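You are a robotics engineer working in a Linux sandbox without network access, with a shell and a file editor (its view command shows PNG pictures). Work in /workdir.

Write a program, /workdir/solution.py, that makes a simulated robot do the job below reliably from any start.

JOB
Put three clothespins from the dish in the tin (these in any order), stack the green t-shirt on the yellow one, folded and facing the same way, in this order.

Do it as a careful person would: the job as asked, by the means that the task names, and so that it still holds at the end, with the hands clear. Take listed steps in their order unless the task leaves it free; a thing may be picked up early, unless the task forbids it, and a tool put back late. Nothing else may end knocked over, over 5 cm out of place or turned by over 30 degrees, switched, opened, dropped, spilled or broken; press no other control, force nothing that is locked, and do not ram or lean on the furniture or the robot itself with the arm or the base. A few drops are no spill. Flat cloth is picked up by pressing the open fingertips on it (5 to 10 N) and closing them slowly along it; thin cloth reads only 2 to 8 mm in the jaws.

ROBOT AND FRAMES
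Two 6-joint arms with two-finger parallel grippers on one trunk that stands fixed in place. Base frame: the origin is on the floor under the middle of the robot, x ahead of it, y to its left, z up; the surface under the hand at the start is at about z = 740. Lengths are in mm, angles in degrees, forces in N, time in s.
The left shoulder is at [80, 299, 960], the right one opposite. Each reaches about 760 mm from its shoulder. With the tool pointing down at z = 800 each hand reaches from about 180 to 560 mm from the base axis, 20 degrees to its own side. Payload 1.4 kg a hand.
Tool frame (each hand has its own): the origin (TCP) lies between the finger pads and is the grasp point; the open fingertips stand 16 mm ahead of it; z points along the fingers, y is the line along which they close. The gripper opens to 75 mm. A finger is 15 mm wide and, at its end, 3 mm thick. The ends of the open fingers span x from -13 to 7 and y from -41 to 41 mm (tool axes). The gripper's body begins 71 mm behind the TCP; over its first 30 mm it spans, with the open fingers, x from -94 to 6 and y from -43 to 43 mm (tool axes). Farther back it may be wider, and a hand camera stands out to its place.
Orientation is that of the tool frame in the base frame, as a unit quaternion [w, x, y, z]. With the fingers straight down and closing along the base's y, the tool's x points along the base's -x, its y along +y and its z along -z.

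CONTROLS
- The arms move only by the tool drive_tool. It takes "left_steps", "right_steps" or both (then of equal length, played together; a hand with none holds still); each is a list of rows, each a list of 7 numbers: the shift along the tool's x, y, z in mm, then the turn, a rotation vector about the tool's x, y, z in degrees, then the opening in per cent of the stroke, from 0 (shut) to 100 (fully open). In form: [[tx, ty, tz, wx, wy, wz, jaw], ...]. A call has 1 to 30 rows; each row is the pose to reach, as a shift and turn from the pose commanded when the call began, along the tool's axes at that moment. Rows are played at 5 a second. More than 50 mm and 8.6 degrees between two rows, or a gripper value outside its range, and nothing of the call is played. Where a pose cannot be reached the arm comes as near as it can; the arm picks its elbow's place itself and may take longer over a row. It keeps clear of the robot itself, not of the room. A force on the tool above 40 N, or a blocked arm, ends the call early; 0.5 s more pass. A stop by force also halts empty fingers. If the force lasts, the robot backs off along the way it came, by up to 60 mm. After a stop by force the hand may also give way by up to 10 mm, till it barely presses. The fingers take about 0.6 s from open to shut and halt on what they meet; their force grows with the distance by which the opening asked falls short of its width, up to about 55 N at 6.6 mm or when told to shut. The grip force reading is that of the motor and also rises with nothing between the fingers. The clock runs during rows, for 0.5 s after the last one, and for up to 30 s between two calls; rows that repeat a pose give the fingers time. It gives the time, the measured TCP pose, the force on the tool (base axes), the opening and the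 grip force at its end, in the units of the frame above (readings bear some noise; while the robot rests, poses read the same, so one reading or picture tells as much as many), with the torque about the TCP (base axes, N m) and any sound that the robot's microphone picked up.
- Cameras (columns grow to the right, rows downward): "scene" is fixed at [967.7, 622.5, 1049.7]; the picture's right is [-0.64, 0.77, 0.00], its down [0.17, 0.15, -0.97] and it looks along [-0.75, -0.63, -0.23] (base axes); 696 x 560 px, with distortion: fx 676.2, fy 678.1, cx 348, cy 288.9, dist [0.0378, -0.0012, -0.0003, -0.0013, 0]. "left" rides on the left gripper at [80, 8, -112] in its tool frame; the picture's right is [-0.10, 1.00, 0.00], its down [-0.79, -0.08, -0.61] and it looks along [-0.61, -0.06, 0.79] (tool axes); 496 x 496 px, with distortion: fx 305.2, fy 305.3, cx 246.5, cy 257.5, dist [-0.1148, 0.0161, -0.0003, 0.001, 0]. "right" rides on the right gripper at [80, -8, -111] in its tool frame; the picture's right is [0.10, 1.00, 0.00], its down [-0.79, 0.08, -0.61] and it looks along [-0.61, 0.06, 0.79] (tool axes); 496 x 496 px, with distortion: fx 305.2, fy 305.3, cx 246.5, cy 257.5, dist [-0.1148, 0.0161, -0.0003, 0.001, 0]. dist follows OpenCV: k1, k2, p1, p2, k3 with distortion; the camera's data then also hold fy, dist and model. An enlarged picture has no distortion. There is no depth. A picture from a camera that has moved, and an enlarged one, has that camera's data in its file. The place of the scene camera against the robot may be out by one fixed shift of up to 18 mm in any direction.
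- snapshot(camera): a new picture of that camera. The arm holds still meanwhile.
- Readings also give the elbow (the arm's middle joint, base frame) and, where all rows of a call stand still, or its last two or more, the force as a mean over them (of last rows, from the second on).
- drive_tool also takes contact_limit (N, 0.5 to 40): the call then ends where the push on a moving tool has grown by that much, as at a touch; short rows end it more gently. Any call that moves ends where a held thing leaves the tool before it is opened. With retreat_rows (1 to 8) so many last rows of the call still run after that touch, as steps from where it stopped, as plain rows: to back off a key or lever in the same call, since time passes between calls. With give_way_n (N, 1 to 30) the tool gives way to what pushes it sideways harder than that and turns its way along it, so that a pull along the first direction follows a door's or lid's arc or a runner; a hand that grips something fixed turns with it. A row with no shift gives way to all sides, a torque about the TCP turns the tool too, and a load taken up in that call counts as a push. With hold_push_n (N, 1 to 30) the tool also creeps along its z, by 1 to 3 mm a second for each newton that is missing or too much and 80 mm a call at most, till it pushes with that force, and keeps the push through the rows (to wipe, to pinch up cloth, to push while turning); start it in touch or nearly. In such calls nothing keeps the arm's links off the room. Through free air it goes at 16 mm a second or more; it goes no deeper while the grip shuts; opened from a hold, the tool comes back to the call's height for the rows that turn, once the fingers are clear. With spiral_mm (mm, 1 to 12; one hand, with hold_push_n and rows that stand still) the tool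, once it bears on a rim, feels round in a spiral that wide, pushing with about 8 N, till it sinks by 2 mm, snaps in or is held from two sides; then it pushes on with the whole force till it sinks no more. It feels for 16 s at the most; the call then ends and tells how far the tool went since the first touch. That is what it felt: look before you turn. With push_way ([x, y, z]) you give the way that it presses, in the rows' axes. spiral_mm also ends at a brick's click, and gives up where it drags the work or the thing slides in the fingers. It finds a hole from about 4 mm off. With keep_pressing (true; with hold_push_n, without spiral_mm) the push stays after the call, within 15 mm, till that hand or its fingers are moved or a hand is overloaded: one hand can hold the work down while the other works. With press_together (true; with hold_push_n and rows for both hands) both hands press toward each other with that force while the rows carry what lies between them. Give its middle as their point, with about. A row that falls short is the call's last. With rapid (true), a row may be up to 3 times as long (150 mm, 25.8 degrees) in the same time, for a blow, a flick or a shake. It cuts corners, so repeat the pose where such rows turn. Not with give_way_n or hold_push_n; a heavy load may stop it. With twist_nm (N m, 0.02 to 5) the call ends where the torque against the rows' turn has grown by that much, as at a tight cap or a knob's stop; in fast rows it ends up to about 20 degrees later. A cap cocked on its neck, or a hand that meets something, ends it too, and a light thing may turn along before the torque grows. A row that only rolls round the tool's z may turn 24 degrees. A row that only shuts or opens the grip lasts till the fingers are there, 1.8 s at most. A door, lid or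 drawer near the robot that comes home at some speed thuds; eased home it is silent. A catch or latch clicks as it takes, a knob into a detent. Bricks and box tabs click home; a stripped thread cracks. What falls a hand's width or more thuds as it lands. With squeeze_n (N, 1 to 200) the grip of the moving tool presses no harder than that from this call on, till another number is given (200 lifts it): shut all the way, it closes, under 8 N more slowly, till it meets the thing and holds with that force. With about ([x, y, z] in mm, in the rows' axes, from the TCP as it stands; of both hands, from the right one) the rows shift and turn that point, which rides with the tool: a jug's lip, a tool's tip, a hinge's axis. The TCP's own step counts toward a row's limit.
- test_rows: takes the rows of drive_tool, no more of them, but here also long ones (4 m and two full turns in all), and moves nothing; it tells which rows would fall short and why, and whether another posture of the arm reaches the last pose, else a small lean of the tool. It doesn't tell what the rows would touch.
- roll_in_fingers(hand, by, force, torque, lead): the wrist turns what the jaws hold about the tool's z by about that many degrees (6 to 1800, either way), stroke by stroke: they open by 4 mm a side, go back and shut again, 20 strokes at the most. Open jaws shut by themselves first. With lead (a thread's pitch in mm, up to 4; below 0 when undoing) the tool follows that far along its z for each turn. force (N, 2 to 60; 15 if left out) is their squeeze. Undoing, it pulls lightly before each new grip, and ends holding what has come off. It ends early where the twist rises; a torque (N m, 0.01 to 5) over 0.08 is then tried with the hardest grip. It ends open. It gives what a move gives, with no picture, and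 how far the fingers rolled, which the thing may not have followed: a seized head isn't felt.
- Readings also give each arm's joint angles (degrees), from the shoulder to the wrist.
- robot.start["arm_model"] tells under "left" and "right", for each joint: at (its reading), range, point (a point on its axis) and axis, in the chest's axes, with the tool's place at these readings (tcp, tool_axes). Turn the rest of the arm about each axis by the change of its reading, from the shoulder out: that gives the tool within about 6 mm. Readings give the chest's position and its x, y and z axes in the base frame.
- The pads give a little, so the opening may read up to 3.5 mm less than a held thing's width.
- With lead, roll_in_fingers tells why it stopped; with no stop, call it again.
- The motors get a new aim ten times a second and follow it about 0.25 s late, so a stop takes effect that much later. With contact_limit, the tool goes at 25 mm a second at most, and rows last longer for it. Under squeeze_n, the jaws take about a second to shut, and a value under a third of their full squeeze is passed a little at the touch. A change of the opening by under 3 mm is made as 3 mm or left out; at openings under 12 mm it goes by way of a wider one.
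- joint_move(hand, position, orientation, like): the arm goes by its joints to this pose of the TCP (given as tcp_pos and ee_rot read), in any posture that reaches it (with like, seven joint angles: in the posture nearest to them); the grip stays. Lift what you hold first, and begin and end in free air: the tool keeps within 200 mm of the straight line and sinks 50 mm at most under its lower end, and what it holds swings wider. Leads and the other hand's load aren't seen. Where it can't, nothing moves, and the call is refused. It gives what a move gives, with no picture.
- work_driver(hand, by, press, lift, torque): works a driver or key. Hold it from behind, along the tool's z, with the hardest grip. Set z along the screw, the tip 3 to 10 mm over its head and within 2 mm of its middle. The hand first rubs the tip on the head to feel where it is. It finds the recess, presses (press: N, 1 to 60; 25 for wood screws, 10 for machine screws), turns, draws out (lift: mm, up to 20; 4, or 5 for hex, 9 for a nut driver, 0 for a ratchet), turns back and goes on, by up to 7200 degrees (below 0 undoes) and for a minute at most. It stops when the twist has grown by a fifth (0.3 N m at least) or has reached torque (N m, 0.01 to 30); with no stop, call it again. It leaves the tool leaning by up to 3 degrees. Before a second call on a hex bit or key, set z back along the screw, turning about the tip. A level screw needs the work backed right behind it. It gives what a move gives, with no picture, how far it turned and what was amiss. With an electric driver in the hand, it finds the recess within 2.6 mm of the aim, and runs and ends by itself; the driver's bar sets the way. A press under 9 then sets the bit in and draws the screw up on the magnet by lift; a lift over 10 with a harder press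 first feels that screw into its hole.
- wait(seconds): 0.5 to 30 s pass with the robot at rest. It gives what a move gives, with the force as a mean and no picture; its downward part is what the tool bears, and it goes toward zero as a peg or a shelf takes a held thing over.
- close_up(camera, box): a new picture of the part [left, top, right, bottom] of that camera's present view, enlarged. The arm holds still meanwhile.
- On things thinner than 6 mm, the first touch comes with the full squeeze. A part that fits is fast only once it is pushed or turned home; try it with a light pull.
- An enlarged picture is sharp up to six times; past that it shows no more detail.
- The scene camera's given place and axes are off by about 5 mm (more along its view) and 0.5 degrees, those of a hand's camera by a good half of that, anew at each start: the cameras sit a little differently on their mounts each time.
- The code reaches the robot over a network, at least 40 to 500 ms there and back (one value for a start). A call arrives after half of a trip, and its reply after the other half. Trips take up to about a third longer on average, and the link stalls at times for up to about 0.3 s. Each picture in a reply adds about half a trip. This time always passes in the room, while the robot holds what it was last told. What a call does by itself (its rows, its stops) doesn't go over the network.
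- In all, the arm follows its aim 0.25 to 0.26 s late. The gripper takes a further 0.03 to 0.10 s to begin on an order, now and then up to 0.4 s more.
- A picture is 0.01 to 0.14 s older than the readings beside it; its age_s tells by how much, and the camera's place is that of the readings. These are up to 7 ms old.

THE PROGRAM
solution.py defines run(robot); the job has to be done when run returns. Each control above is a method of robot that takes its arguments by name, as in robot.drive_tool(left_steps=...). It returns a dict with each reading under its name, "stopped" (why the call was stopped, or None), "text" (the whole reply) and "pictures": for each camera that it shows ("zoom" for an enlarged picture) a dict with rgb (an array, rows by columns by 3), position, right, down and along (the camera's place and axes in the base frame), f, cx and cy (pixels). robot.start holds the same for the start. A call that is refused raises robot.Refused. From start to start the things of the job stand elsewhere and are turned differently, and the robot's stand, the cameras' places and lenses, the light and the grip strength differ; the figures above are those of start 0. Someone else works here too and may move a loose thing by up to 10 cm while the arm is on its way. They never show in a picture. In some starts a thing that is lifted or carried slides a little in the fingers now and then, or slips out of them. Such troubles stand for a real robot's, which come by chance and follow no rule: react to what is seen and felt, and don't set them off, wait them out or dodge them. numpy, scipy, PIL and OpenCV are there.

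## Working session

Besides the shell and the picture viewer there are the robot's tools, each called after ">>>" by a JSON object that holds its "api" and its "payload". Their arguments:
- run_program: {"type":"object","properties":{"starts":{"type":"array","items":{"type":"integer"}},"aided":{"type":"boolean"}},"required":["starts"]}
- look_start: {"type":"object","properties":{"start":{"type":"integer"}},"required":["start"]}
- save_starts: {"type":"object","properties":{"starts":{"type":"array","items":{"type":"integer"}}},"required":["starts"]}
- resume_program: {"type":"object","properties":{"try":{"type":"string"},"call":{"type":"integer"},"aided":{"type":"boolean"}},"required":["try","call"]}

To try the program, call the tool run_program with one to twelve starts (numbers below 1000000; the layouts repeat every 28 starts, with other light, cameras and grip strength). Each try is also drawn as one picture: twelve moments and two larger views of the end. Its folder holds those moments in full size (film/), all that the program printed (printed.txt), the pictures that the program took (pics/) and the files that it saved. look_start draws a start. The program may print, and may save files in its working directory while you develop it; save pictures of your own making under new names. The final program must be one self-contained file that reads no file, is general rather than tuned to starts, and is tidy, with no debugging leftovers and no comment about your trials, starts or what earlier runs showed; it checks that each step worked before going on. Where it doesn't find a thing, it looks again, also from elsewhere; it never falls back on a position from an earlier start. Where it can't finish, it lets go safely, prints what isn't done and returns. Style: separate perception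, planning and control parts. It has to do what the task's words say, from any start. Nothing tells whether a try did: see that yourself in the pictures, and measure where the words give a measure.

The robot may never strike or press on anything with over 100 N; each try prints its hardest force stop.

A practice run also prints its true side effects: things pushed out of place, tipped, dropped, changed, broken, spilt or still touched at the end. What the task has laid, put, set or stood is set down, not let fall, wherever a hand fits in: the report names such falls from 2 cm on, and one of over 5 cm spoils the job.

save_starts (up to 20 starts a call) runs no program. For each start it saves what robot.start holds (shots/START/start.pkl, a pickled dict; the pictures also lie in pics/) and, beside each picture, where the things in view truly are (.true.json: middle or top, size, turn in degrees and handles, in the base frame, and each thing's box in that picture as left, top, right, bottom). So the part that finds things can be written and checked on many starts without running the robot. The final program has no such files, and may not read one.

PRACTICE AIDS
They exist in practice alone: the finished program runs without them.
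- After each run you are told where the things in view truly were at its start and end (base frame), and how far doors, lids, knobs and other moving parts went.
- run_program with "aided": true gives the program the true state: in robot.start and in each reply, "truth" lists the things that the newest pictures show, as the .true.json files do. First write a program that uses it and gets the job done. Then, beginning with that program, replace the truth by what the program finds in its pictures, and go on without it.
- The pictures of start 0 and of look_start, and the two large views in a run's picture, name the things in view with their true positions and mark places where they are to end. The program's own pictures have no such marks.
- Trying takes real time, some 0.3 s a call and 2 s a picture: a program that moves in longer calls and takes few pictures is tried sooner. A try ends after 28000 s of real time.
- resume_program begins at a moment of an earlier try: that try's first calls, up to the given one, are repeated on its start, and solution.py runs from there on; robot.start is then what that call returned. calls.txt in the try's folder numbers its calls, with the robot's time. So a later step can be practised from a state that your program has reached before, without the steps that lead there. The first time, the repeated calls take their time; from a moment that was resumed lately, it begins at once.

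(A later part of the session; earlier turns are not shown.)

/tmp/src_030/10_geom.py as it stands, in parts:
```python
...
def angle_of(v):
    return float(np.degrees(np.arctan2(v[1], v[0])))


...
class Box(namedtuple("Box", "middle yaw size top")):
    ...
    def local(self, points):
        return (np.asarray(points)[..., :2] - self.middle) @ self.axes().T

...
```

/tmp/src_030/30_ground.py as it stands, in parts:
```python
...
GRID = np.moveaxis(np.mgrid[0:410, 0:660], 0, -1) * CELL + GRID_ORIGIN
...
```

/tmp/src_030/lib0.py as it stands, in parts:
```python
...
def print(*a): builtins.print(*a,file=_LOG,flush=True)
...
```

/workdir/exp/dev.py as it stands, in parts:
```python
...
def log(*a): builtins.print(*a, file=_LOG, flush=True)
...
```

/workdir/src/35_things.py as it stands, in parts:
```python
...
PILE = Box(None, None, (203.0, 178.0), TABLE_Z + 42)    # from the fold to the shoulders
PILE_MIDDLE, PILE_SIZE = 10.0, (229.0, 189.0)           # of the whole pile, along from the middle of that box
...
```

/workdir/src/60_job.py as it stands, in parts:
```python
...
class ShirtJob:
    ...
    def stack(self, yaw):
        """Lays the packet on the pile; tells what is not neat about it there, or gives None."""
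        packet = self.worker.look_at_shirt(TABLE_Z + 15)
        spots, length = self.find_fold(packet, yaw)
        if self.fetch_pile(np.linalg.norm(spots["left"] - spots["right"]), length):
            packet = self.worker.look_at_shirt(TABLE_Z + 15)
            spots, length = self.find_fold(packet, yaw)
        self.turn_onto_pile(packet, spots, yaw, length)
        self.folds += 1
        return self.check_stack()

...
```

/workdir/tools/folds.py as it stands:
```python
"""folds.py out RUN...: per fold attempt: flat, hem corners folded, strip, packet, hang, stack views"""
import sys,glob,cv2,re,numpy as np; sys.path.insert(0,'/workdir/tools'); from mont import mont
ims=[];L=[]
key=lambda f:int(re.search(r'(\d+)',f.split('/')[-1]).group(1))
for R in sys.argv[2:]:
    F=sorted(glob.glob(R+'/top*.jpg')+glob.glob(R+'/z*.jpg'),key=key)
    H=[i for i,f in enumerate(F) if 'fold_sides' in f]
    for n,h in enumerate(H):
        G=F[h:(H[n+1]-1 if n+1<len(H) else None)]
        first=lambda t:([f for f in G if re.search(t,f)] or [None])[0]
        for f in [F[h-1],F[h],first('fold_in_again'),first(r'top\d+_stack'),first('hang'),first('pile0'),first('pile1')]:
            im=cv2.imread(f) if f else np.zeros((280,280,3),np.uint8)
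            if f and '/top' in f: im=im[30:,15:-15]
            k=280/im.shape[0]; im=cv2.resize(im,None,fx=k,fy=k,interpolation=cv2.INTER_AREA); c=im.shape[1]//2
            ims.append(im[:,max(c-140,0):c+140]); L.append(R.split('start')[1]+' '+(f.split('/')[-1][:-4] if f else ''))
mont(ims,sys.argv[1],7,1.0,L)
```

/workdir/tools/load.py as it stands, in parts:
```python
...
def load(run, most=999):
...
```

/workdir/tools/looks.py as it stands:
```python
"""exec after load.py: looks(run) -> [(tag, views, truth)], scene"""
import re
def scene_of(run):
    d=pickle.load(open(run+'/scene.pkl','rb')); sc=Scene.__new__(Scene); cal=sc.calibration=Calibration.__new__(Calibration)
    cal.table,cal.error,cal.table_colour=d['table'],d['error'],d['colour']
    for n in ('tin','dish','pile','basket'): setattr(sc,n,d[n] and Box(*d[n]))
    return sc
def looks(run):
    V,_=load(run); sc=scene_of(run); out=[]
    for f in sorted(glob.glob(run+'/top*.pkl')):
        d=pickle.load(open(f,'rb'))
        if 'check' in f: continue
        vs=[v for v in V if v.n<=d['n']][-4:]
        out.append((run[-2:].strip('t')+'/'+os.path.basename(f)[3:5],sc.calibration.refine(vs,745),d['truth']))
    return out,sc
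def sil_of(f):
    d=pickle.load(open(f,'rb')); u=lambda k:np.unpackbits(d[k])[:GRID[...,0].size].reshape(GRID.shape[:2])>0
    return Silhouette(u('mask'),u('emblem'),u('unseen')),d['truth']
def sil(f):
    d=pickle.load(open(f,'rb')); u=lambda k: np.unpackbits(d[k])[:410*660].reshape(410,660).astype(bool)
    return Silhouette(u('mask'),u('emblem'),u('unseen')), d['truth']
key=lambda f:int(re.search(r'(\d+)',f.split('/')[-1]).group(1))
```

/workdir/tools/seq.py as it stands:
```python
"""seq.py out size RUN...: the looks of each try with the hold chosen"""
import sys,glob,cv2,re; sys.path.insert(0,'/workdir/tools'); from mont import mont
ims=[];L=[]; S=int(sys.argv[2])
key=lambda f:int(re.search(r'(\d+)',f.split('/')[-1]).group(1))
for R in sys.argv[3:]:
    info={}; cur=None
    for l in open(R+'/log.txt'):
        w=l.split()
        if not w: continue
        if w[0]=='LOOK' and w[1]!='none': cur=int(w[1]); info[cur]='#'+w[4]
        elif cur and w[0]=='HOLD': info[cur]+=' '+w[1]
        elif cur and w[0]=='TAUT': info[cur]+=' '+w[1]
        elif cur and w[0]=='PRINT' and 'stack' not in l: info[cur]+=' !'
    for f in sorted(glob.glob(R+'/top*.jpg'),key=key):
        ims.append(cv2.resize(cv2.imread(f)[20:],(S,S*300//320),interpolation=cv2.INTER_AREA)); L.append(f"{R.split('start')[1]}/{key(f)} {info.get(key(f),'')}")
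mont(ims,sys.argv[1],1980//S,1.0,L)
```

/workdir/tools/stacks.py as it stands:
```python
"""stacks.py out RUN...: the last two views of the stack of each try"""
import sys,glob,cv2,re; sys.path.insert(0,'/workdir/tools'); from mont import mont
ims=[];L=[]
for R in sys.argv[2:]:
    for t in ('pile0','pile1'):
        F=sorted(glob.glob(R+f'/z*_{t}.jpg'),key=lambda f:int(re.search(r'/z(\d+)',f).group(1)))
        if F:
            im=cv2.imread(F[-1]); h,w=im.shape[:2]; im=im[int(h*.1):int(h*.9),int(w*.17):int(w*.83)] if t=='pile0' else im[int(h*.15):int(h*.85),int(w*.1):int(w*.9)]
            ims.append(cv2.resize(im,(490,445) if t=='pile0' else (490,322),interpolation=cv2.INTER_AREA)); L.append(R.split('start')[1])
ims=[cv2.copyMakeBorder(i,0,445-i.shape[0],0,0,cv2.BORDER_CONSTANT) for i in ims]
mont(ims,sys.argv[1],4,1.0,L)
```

```bash
cd /workdir; python3 tools/stacks.py v/s1.png runs/030_start{45,49,50,52,57,59}; python3 tools/stacks.py v/s2.png runs/030_start{60,64,66,69,72,74}; for s in 45 49 50 52 57 59 60 64 66 69 72 74; do echo "== $s $(grep -E '^(EDGE|SHAPE|CHECK)' runs/030_start$s/log.txt | cut -c1-75 | sed 's/  */ /g' | tr '\n' ';')"; done
```

```text
== 45 EDGE 10.1 [-9.1 -5.1] [227. 197.] pile [ 424. -340.] 3.25;SHAPE [28. 36. 32. 23.] [227.5 196.1] turn -2 jut 4.7 fill 0.93 print 2828.;SHAPE [27. 34. 34. 23.] [226.6 195.8] turn -5 jut 4.2 fill 0.93 print 2812.;CHECK None SWAY set();
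== 49 EDGE 8.3 [-4.2 -3.3] [221.3 199. ] pile [ 432. -340.] 2.5;SHAPE [26. 50. 15. 56.] [222.6 194.5] turn -6 jut 7.5 fill 0.92 print 3032.;SHAPE [50. 46. 10. 27.] [216.4 195.8] turn -6 jut 6.9 fill 0.93 print 3080.;CHECK None SWAY set();
== 50 EDGE 11.6 [-2. -5.8] [217.7 200.5] pile [ 420. -354.] 2.5;SHAPE [58. 56. 24. 59.] [214.6 197.9] turn -6 jut 8.5 fill 0.92 print 2928.;SHAPE [61. 51. 22. 52.] [213.7 199.4] turn -7 jut 7.7 fill 0.92 print 2952.;CHECK None SWAY set();
== 52 EDGE 17.8 [-1. 8.7] [219.1 207.3] pile [ 444. -336.] 0.75;SHAPE [61. 19. -3. 17.] [213.7 198.8] turn -5 jut 2.8 fill 0.97 print 3236.;SHAPE [61. 23. 1. 17.] [213.7 195.1] turn -5 jut 3.4 fill 0.96 print 3192.;CHECK None SWAY set();
== 57 EDGE 6.4 [-1.9 4.9] [238.1 191.3] pile [ 416. -342.] 1.75;SHAPE [65. 38. 29. 47.] [229.4 172.8] turn -7 jut 5.6 fill 0.95 print 2872.;CHECK None SWAY set();
== 59 EDGE 10.5 [-10. 2.] [228. 200.] pile [ 436. -310.] 0.0;SHAPE [ 23. 101. 64. 52.] [234.7 193.4] turn -7 jut 12.3 fill 0.8 print 2;CHECK the green t-shirt is not square SWAY set();EDGE 5.9 [-1.3 2.9] [224.7 182.9] pile [ 438. -310.] -2.5;SHAPE [24. 58. 6. 46.] [223.7 183.1] turn -1 jut 8.6 fill 0.93 print 3136.;SHAPE [18. 52. -2. 42.] [224.5 184.7] turn -5 jut 7.8 fill 0.94 print 3224.;SHAPE [17. 46. -2. 43.] [224.8 184.9] turn -5 jut 6.8 fill 0.93 print 3220.;CHECK None SWAY set();
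== 60 EDGE 19.4 [-9.4 1.2] [209.1 189. ] pile [ 426. -338.] 2.5;SHAPE [83. 39. 37. 36.] [208.2 188.3] turn -2 jut 5.8 fill 0.94 print 2772.;CHECK the green t-shirt is not folded to the pile's size SWAY set();EDGE 10.2 [-7.5 -0.7] [223.5 200.4] pile [ 410. -350.] 2.5;SHAPE [37. 57. 33. 47.] [225.5 198.3] turn -2 jut 8.6 fill 0.92 print 2820.;SHAPE [46. 50. 18. 29.] [223.7 200.4] turn -6 jut 7.5 fill 0.93 print 2988.;CHECK None SWAY set();
== 64 EDGE 14.2 [-5. 1.2] [231.5 215. ] pile [ 420. -348.] 3.25;SHAPE [56. 35. 13. 29.] [225.1 202.9] turn -7 jut 5.2 fill 0.94 print 3052.;SHAPE [53. 35. 11. 33.] [225.4 202.2] turn -7 jut 5.0 fill 0.93 print 3076.;CHECK None SWAY set();
== 66 EDGE 20.5 [-12. -8.1] [226.1 213.9] pile [ 436. -312.] 10.25;SHAPE [102. 76. 2. 61.] [224.5 214.5] turn 2 jut 11.4 fill 0.88 print 3;CHECK the green t-shirt is not folded to the pile's size SWAY set();
== 69 EDGE 16.3 [-0.6 15. ] [214.6 186.5] pile [ 432. -336.] 7.25;SHAPE [77. 65. 39. 72.] [209.8 186.2] turn 6 jut 9.7 fill 0.89 print 2756.0;SHAPE [64. 58. 32. 66.] [212.9 184.6] turn -3 jut 8.7 fill 0.9 print 2828.0;CHECK None SWAY set();
== 72 EDGE 19.0 [-13.5 -13. ] [236.6 201.1] pile [ 428. -346.] 4.75;SHAPE [ 48. 78. -23. 27.] [236.6 201.1] turn 0 jut 11.7 fill 0.88 print 3;SHAPE [47. 67. 34. 60.] [240. 200.9] turn 0 jut 10.1 fill 0.89 print 2812.;CHECK None SWAY set();
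== 74 EDGE 23.8 [ 5.4 -5.5] [235.6 225.7] pile [ 424. -298.] 0.75;SHAPE [142. 93. -8. 99.] [234.7 224.5] turn 3 jut 13.9 fill 0.86 print 3;CHECK the green t-shirt is not folded to the pile's size SWAY set();EDGE 12.0 [-3.2 5.6] [211.4 197.7] pile [ 426. -298.] 2.5;SHAPE [70. 53. 15. 36.] [211.4 197.7] turn 0 jut 8.0 fill 0.94 print 3024.0;CHECK None SWAY set();
```

View /workdir/v/s1.png

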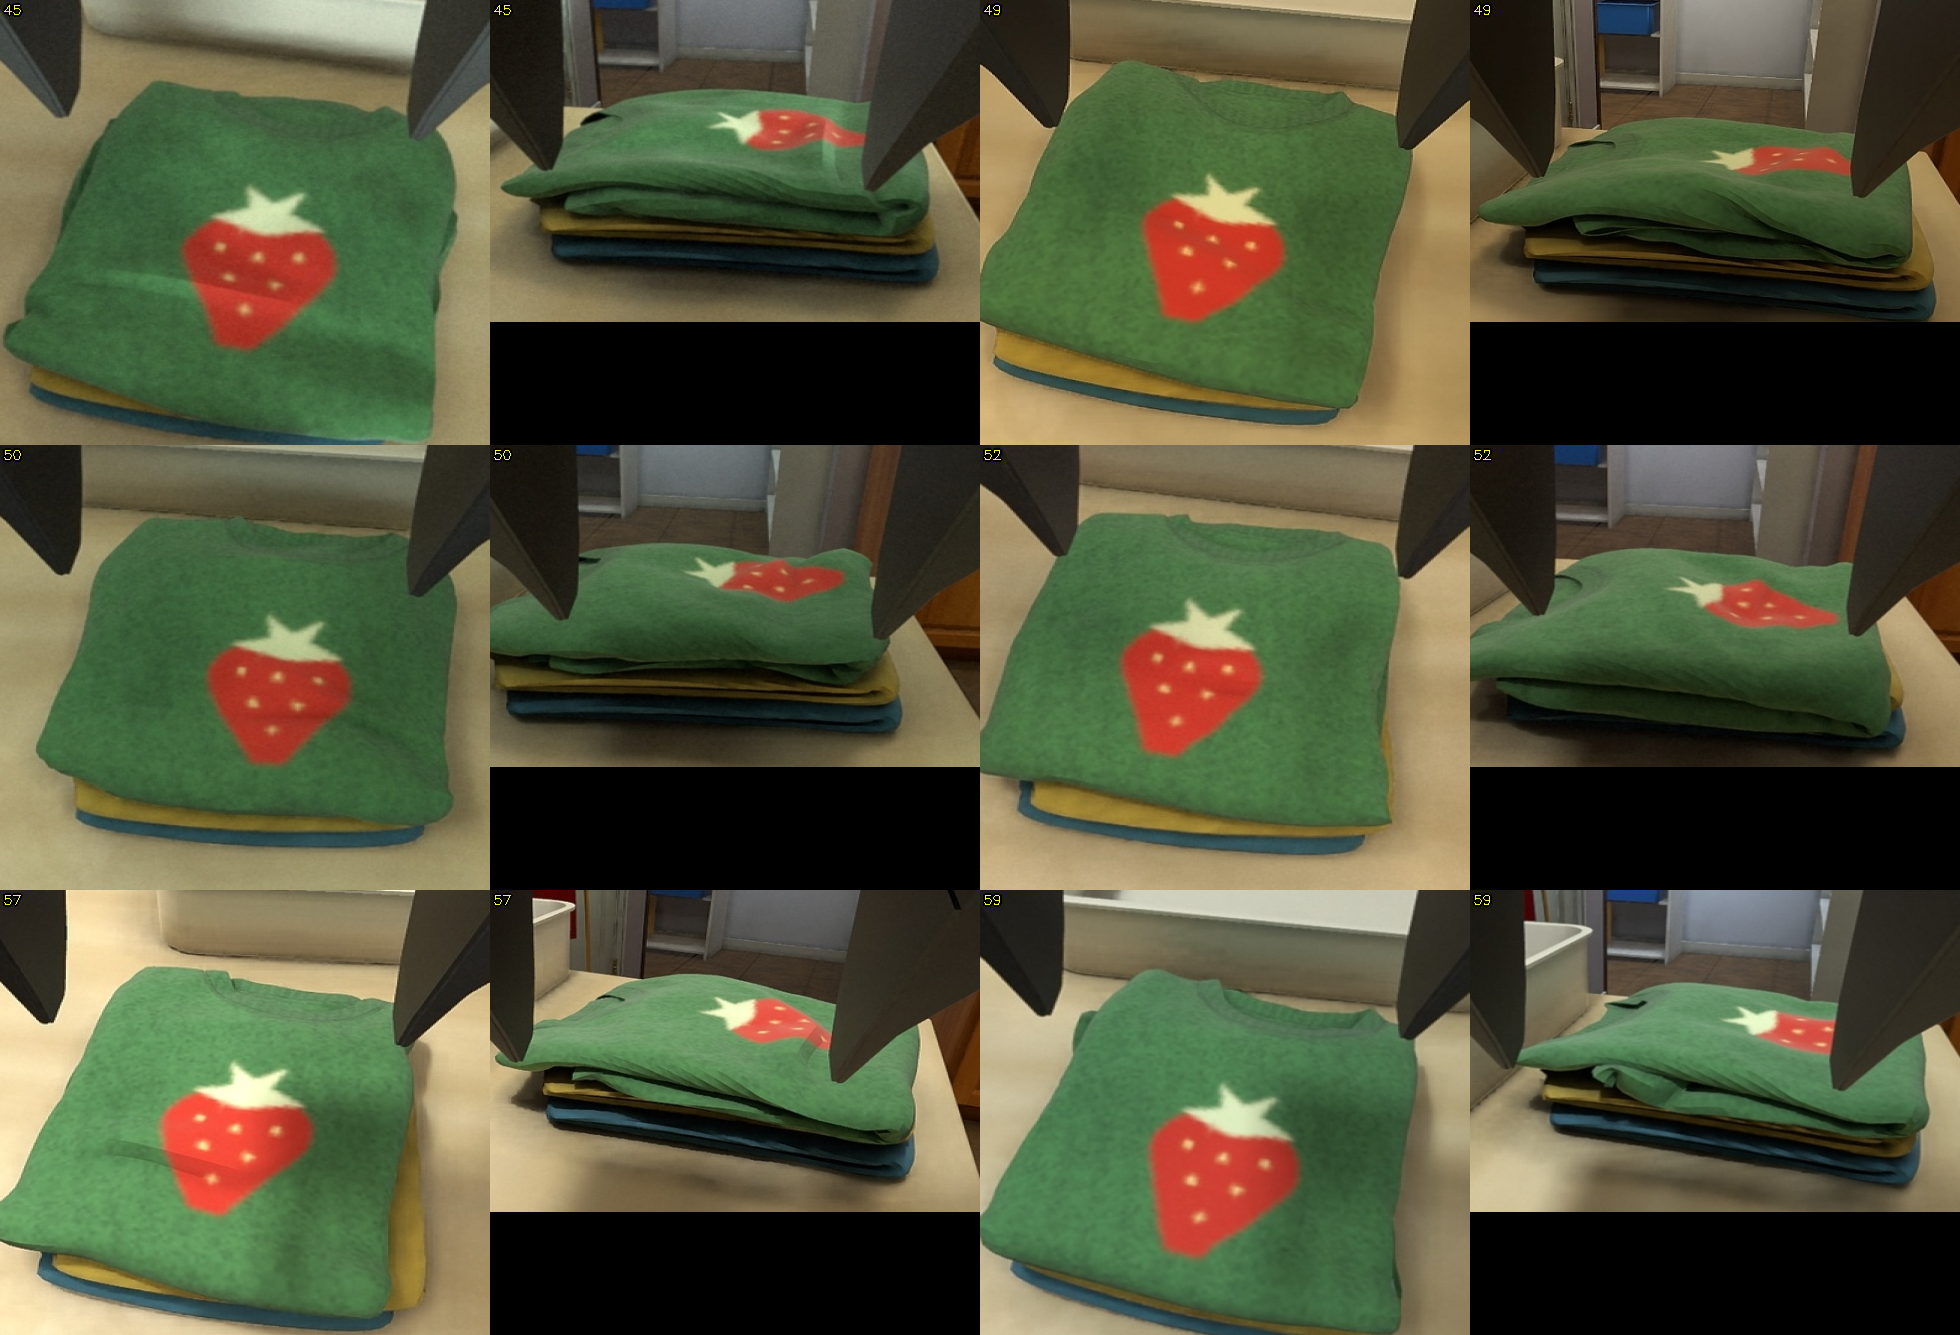

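View /workdir/v/s2.png

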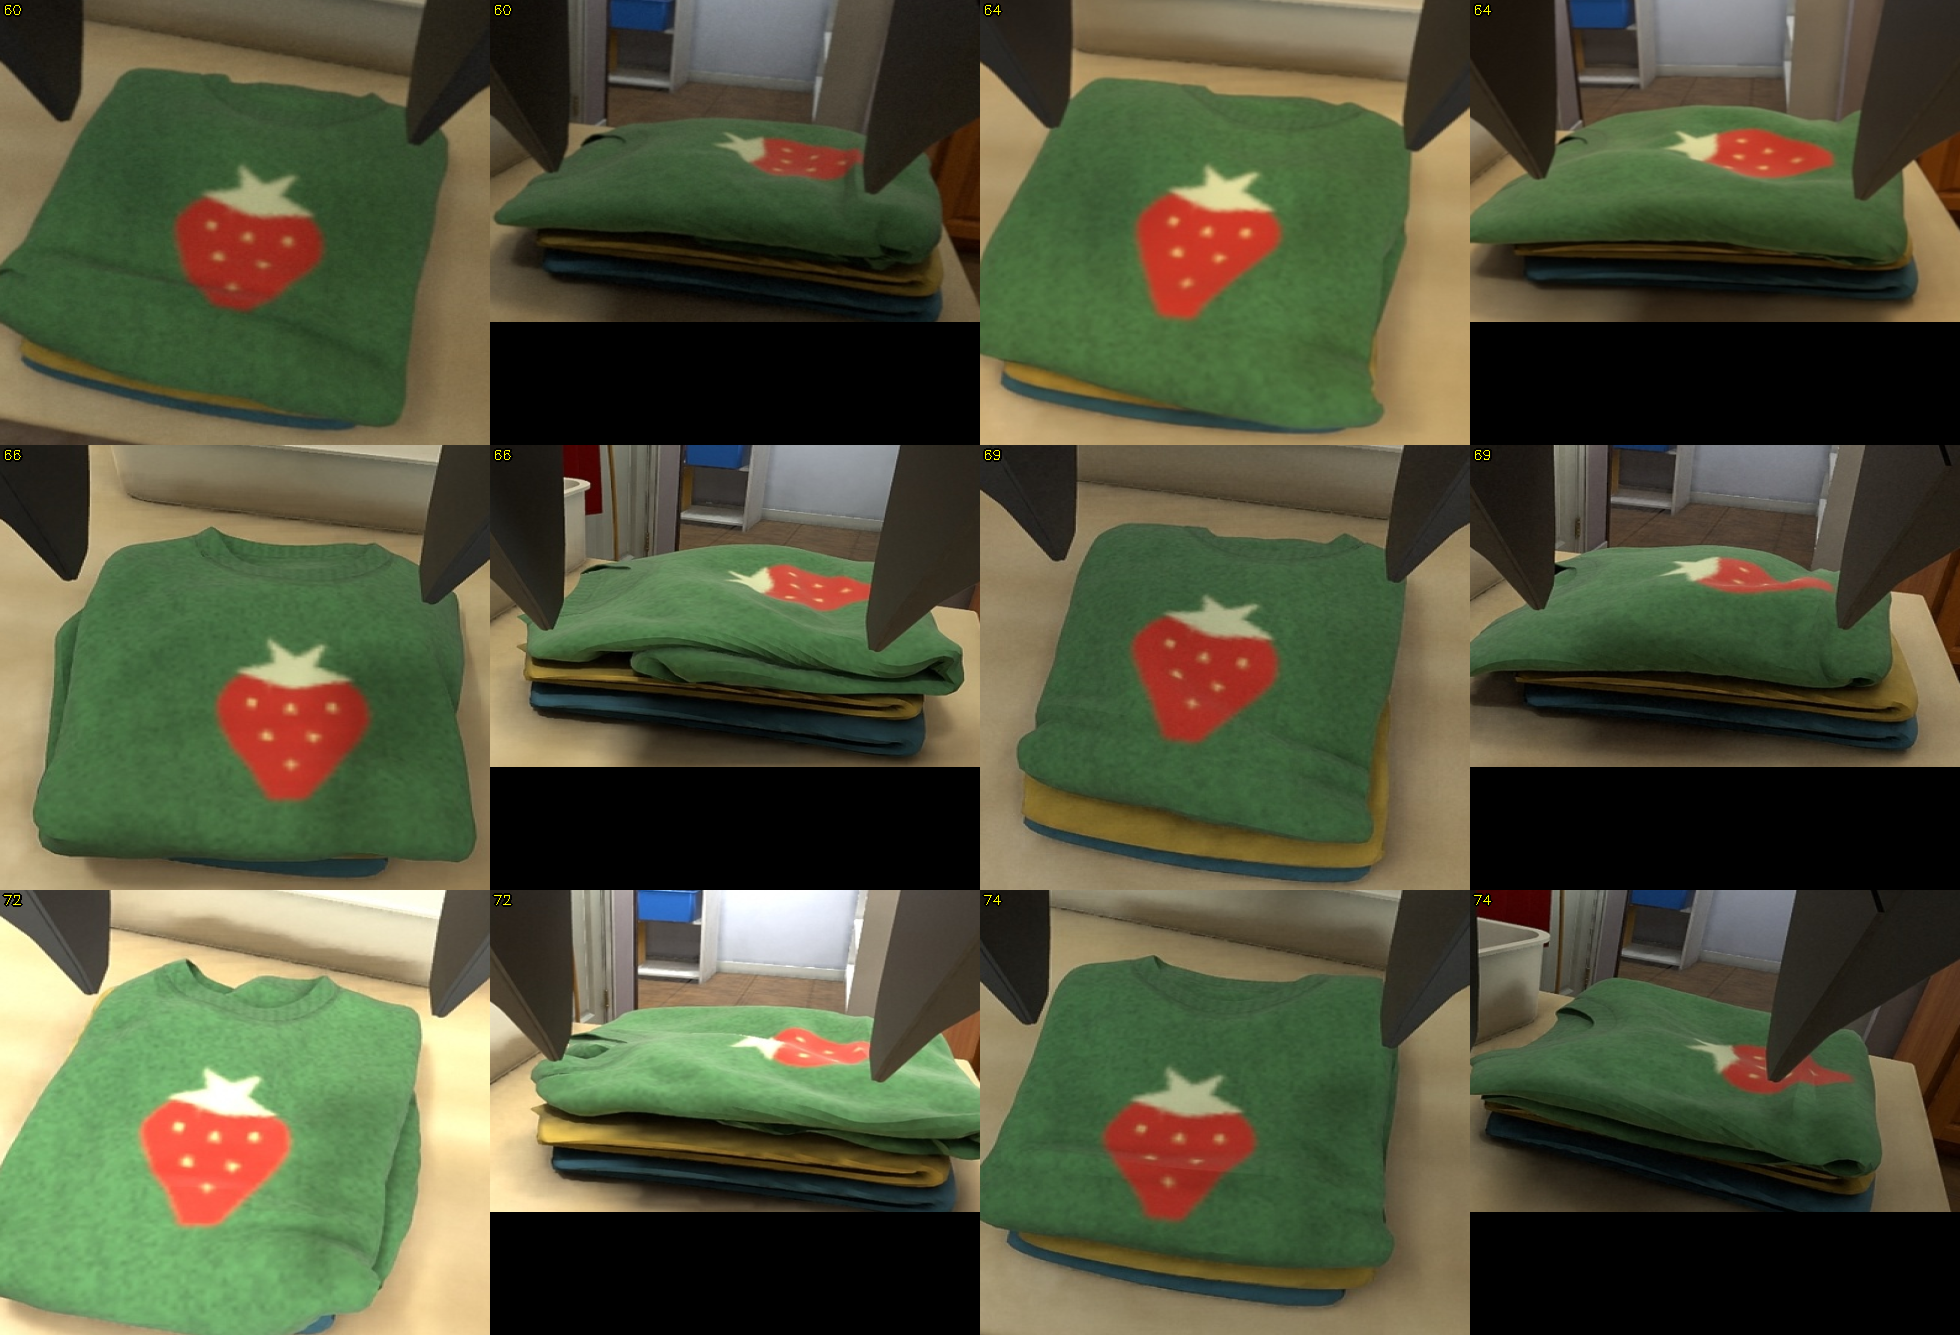

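```bash
cd /workdir; cat > /tmp/turn.py <<'E'
exec(open('/workdir/tools/load.py').read()); exec(open('/workdir/tools/looks.py').read())
D=[]
for R in sys.argv[1:]:
    lines=open(R+'/log.txt').read().split('\n'); look=None; hands=None
    for l in lines:
        if l.startswith('LOOK') and 'check_stack' in l: look=int(l.split()[1])
        if 'stack/turn_onto_pile' in l: hands=[np.array(m.split(),float) for m in re.findall(r'\[([^\]]*)\]',l)]
        if l.startswith('EDGE'):
            m=re.search(r'pile \[([^\]]*)\] (\S+)',l); pm=np.array(m.group(1).split(),float); yaw=float(m.group(2))
            s,_=sil(f'{R}/top{look:02d}_check_stack.pkl'); pile=PILE._replace(middle=pm,yaw=yaw)
            c=pile.local(GRID[s.mask])-[PILE_MIDDLE,0]
            def edge(ax,sg,rng):
                ts=np.arange(-rng,rng+1,8); v=[(sg*c[abs(c[:,1-ax]-c[:,1-ax].mean()-t)<2.5,ax]).max()*sg for t in ts]
                p=np.polyfit(ts,v,1); return np.degrees(np.arctan(p[0]))*(1 if ax==1 else -1),p[1]
            e=[edge(0,-1,64),edge(0,1,64),edge(1,1,80),edge(1,-1,80)]
            d=hands[0]-hands[1]; hy=angle_of(d[:2])-90-yaw
            D.append([a for a,_ in e]+[b for _,b in e]+[hy]); print(R[5:8],R[-2:],np.round(D[-1]).astype(int),pm,yaw)
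D=np.array(D); print('ang near far left right | pos near far left right | hands'); print(D.mean(0),'\n',D.std(0))
E
timeout 500 python3 /tmp/turn.py runs/030_start*; python3 tools/seq.py v/q.png 196 runs/030_start{66,50}
```

```text
030 45 [  -5   -1   -1   -5 -119  103   91  -98   -3] [ 424. -340.] 3.25
030 49 [  -5    0   -1   -8 -111  105   94  -93   -3] [ 432. -340.] 2.5
030 50 [  -3   -7   -2   -7 -108  101   91  -99   -5] [ 420. -354.] 2.5
030 52 [  -6   -4   -4   -7 -106  105  108  -88   -4] [ 444. -336.] 0.75
030 57 [  -7   -4   -4   -8 -116  111   89  -76   -3] [ 416. -342.] 1.75
030 59 [   5   12    7  -12 -120   95   92  -80   -1] [ 436. -310.] 0.0
030 59 [   0   -7   -1   -2 -112  104   91  -85    0] [ 438. -310.] -2.5
030 60 [  -4    1    3   -4 -111   93   91  -88   -3] [ 426. -338.] 2.5
030 60 [  -1    5    0   -6 -118  100   97  -94   -2] [ 410. -350.] 2.5
030 64 [  -8   -4   -5  -11 -115  106  103  -96   -4] [ 420. -348.] 3.25
030 66 [   6    1    1   -5 -121   97   91 -107    1] [ 436. -312.] 10.25
030 69 [   1    7   10   -3 -106   97   98  -75   -2] [ 432. -336.] 7.25
030 72 [   6    5   -3   -3 -128   97   83 -108    0] [ 428. -346.] 4.75
030 74 [  -1    7    4    2 -110  114  104 -105   -4] [ 424. -298.] 0.75
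030 74 [  -1   -1    1   -2 -108   97  102  -89   -3] [ 426. -298.] 2.5
ang near far left right | pos near far left right | hands
[  -1.6    0.7    0.4   -5.3 -114.   101.6   95.1  -92.    -2.3] 
 [ 4.3  5.3  4.1  3.5  6.1  5.9  6.5 10.2  1.7]
```

View /workdir/v/q.png

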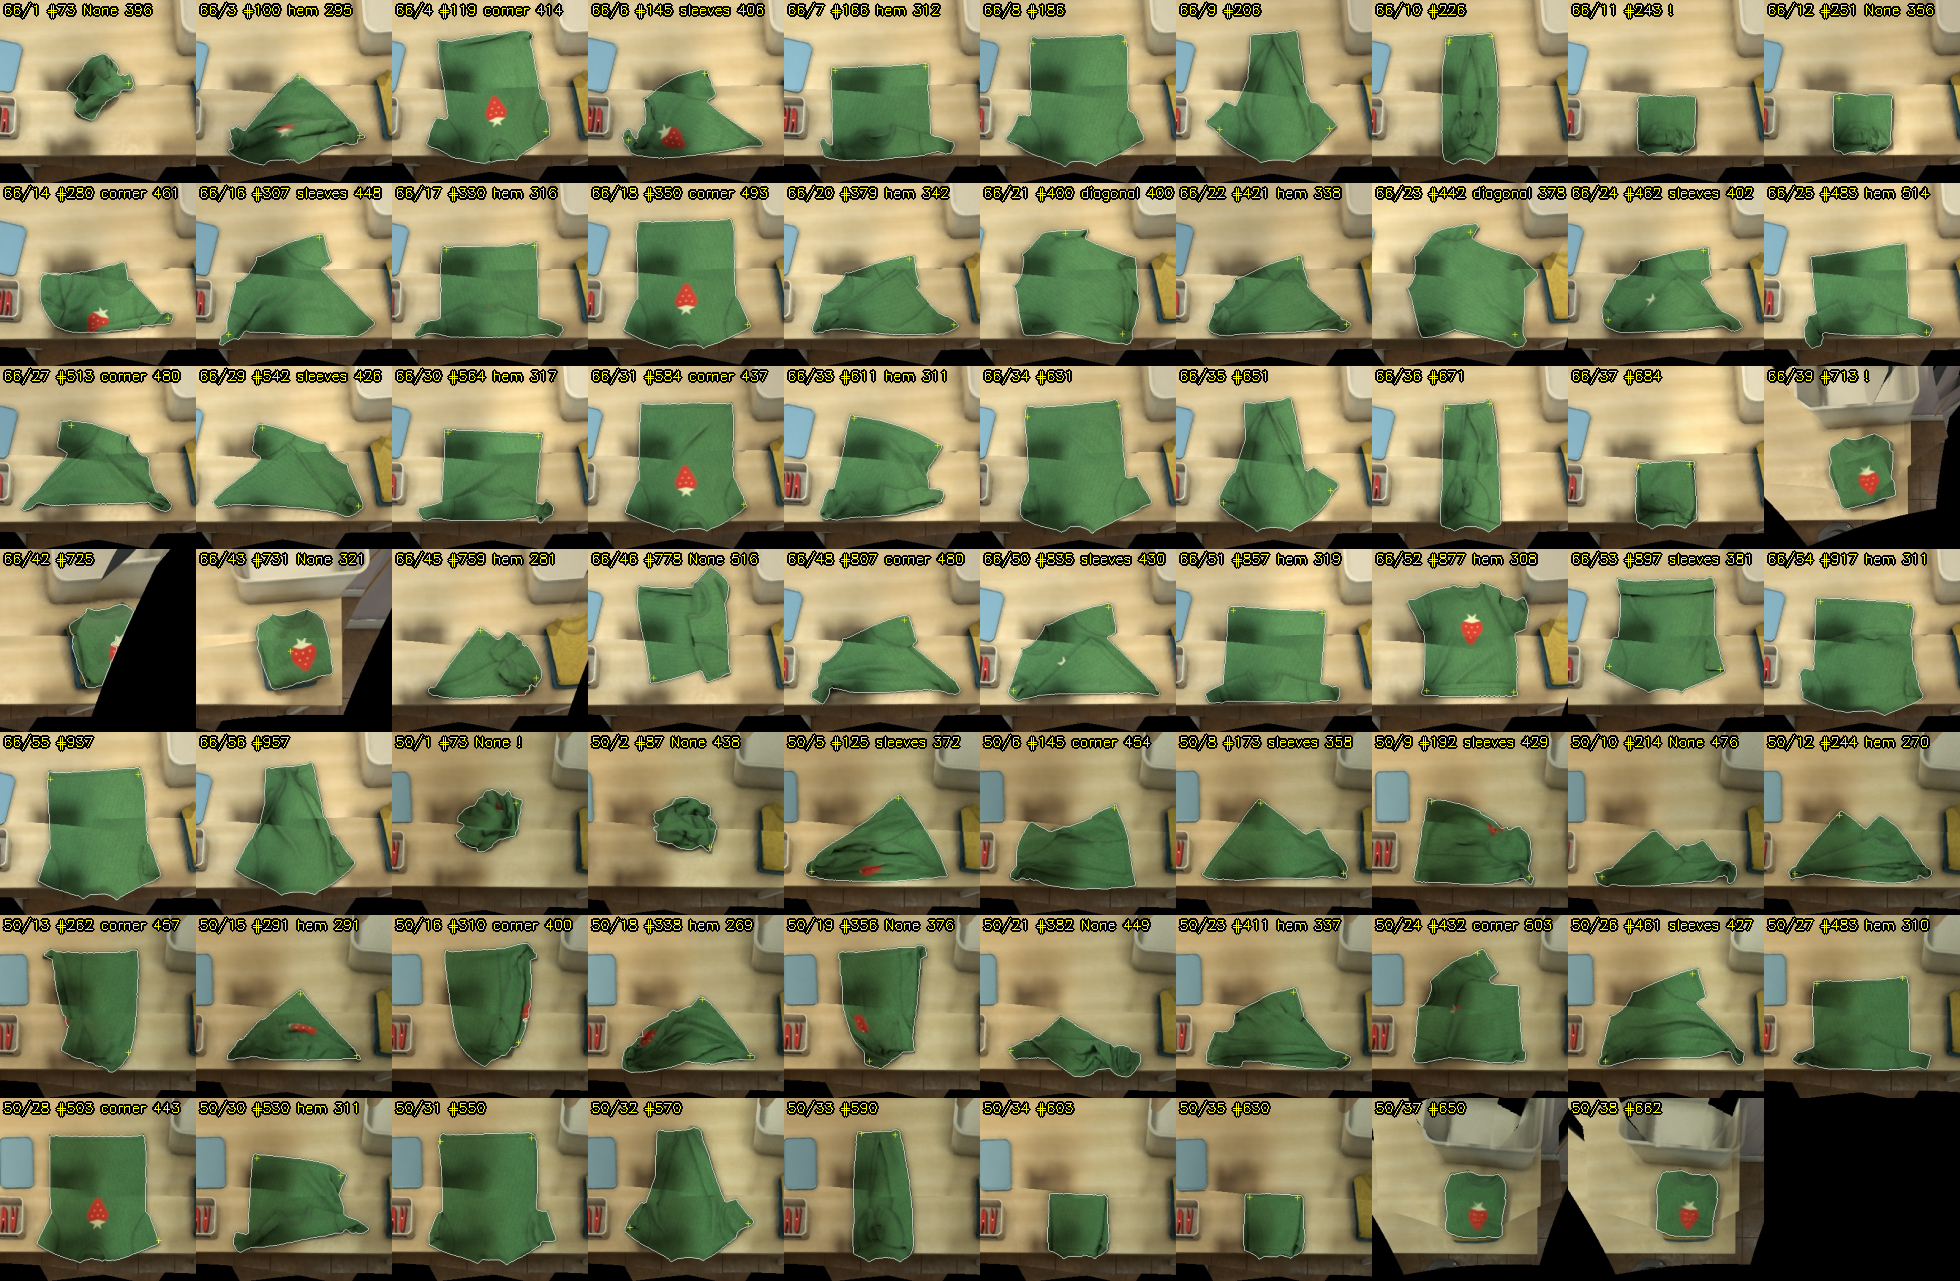

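```bash
cd /workdir; sed -n '/^LOOK 10 /,/^LOOK 12 /p' runs/030_start66/log.txt | cut -c1-150 | head -24; python3 tools/seq.py v/q.png 196 runs/030_start{57,69,59}; python3 tools/folds.py v/f.png runs/030_start{66,74,72,60}
```

```text
LOOK 10 fold_in_again call 226 area 73192 middle [454.9  69.9] emblem 0 None
#227 t=428.6 real=1677 fold_hem/pinch r12 L [618. 166. 831.] w45.6 F1 R [632. -25. 824.] w45.6 F4 
HOVER left [640.1 133.6] [ 8.  4. -4.]
HOVER right [653.6  11.9] [  8. -10.   2.]
PINCH left [648.1 137.8] 44 0.0
PINCH right [661.7   1.9] 51 0.0
#230 t=431.5 real=1687 pinch/press_and_close r4 L [642. 148. 756.] w45.6 F6 R [659.  -6. 759.] w45.9 F12 
#231 t=433.6 real=1704 press_and_close/shut r6 L [640. 147. 762.] w0.0 F4 R [652.  -7. 767.] w2.7 F8 
#232 t=435.4 real=1715 fold_hem/pinch r5 L [625. 170. 826.] w46.5 F4 
HOVER left [640.1 133.6] [10. 12.  6.]
PINCH left [639.  141.1] 44 3.0
#234 t=437.5 real=1728 pinch/press_and_close r4 L [635. 149. 756.] w46.5 F6 
#235 t=439.5 real=1740 press_and_close/shut r6 L [631. 150. 760.] w1.8 F7 
#236 t=443.1 real=1771 fold_hem/fold_over r14 L [332. 148. 776.] w1.8 F2 R [341.  -8. 783.] w2.4 F2 
#237 t=445.8 real=1794 fold_over/let_go r9 L [297. 204. 944.] w23.7 F2 R [310. -63. 950.] w24.3 F2 
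#238 t=449.2 real=1798 stack/look_at_shirt r13 L [ 290.  205. 1058.] w74.7 F1 R [ 290.  -66. 1061.] w75.0 F3 
#241 t=452.3 real=1802 stack/look_at_shirt r7 L [ 479.  207. 1051.] w74.7 F8 R [ 478.  -70. 1048.] w75.0 F1 
LOOK 11 stack call 243 area 35288 middle [372.3  72.8] emblem 0 None
PRINT Trying again: the t-shirt is not folded to size.
#244 t=455.4 real=1807 recover/put_down r2 L [ 480.  206. 1056.] w39.9 F9 
#245 t=456.6 real=1808 recover/put_down r2 R [ 479.  -68. 1056.] w39.9 F7 
#246 t=458.9 real=1810 do/look_at_shirt r7 L [ 292.  202. 1061.] w74.7 F3 R [ 295.  -64. 1059.] w75.0 F3 
#249 t=462.1 real=1814 do/look_at_shirt r7 L [ 480.  206. 1050.] w74.7 F4 R [ 483.  -66. 1051.] w75.0 F3 
LOOK 12 do call 251 area 36100 middle [376.1  73.1] emblem 0 None
```

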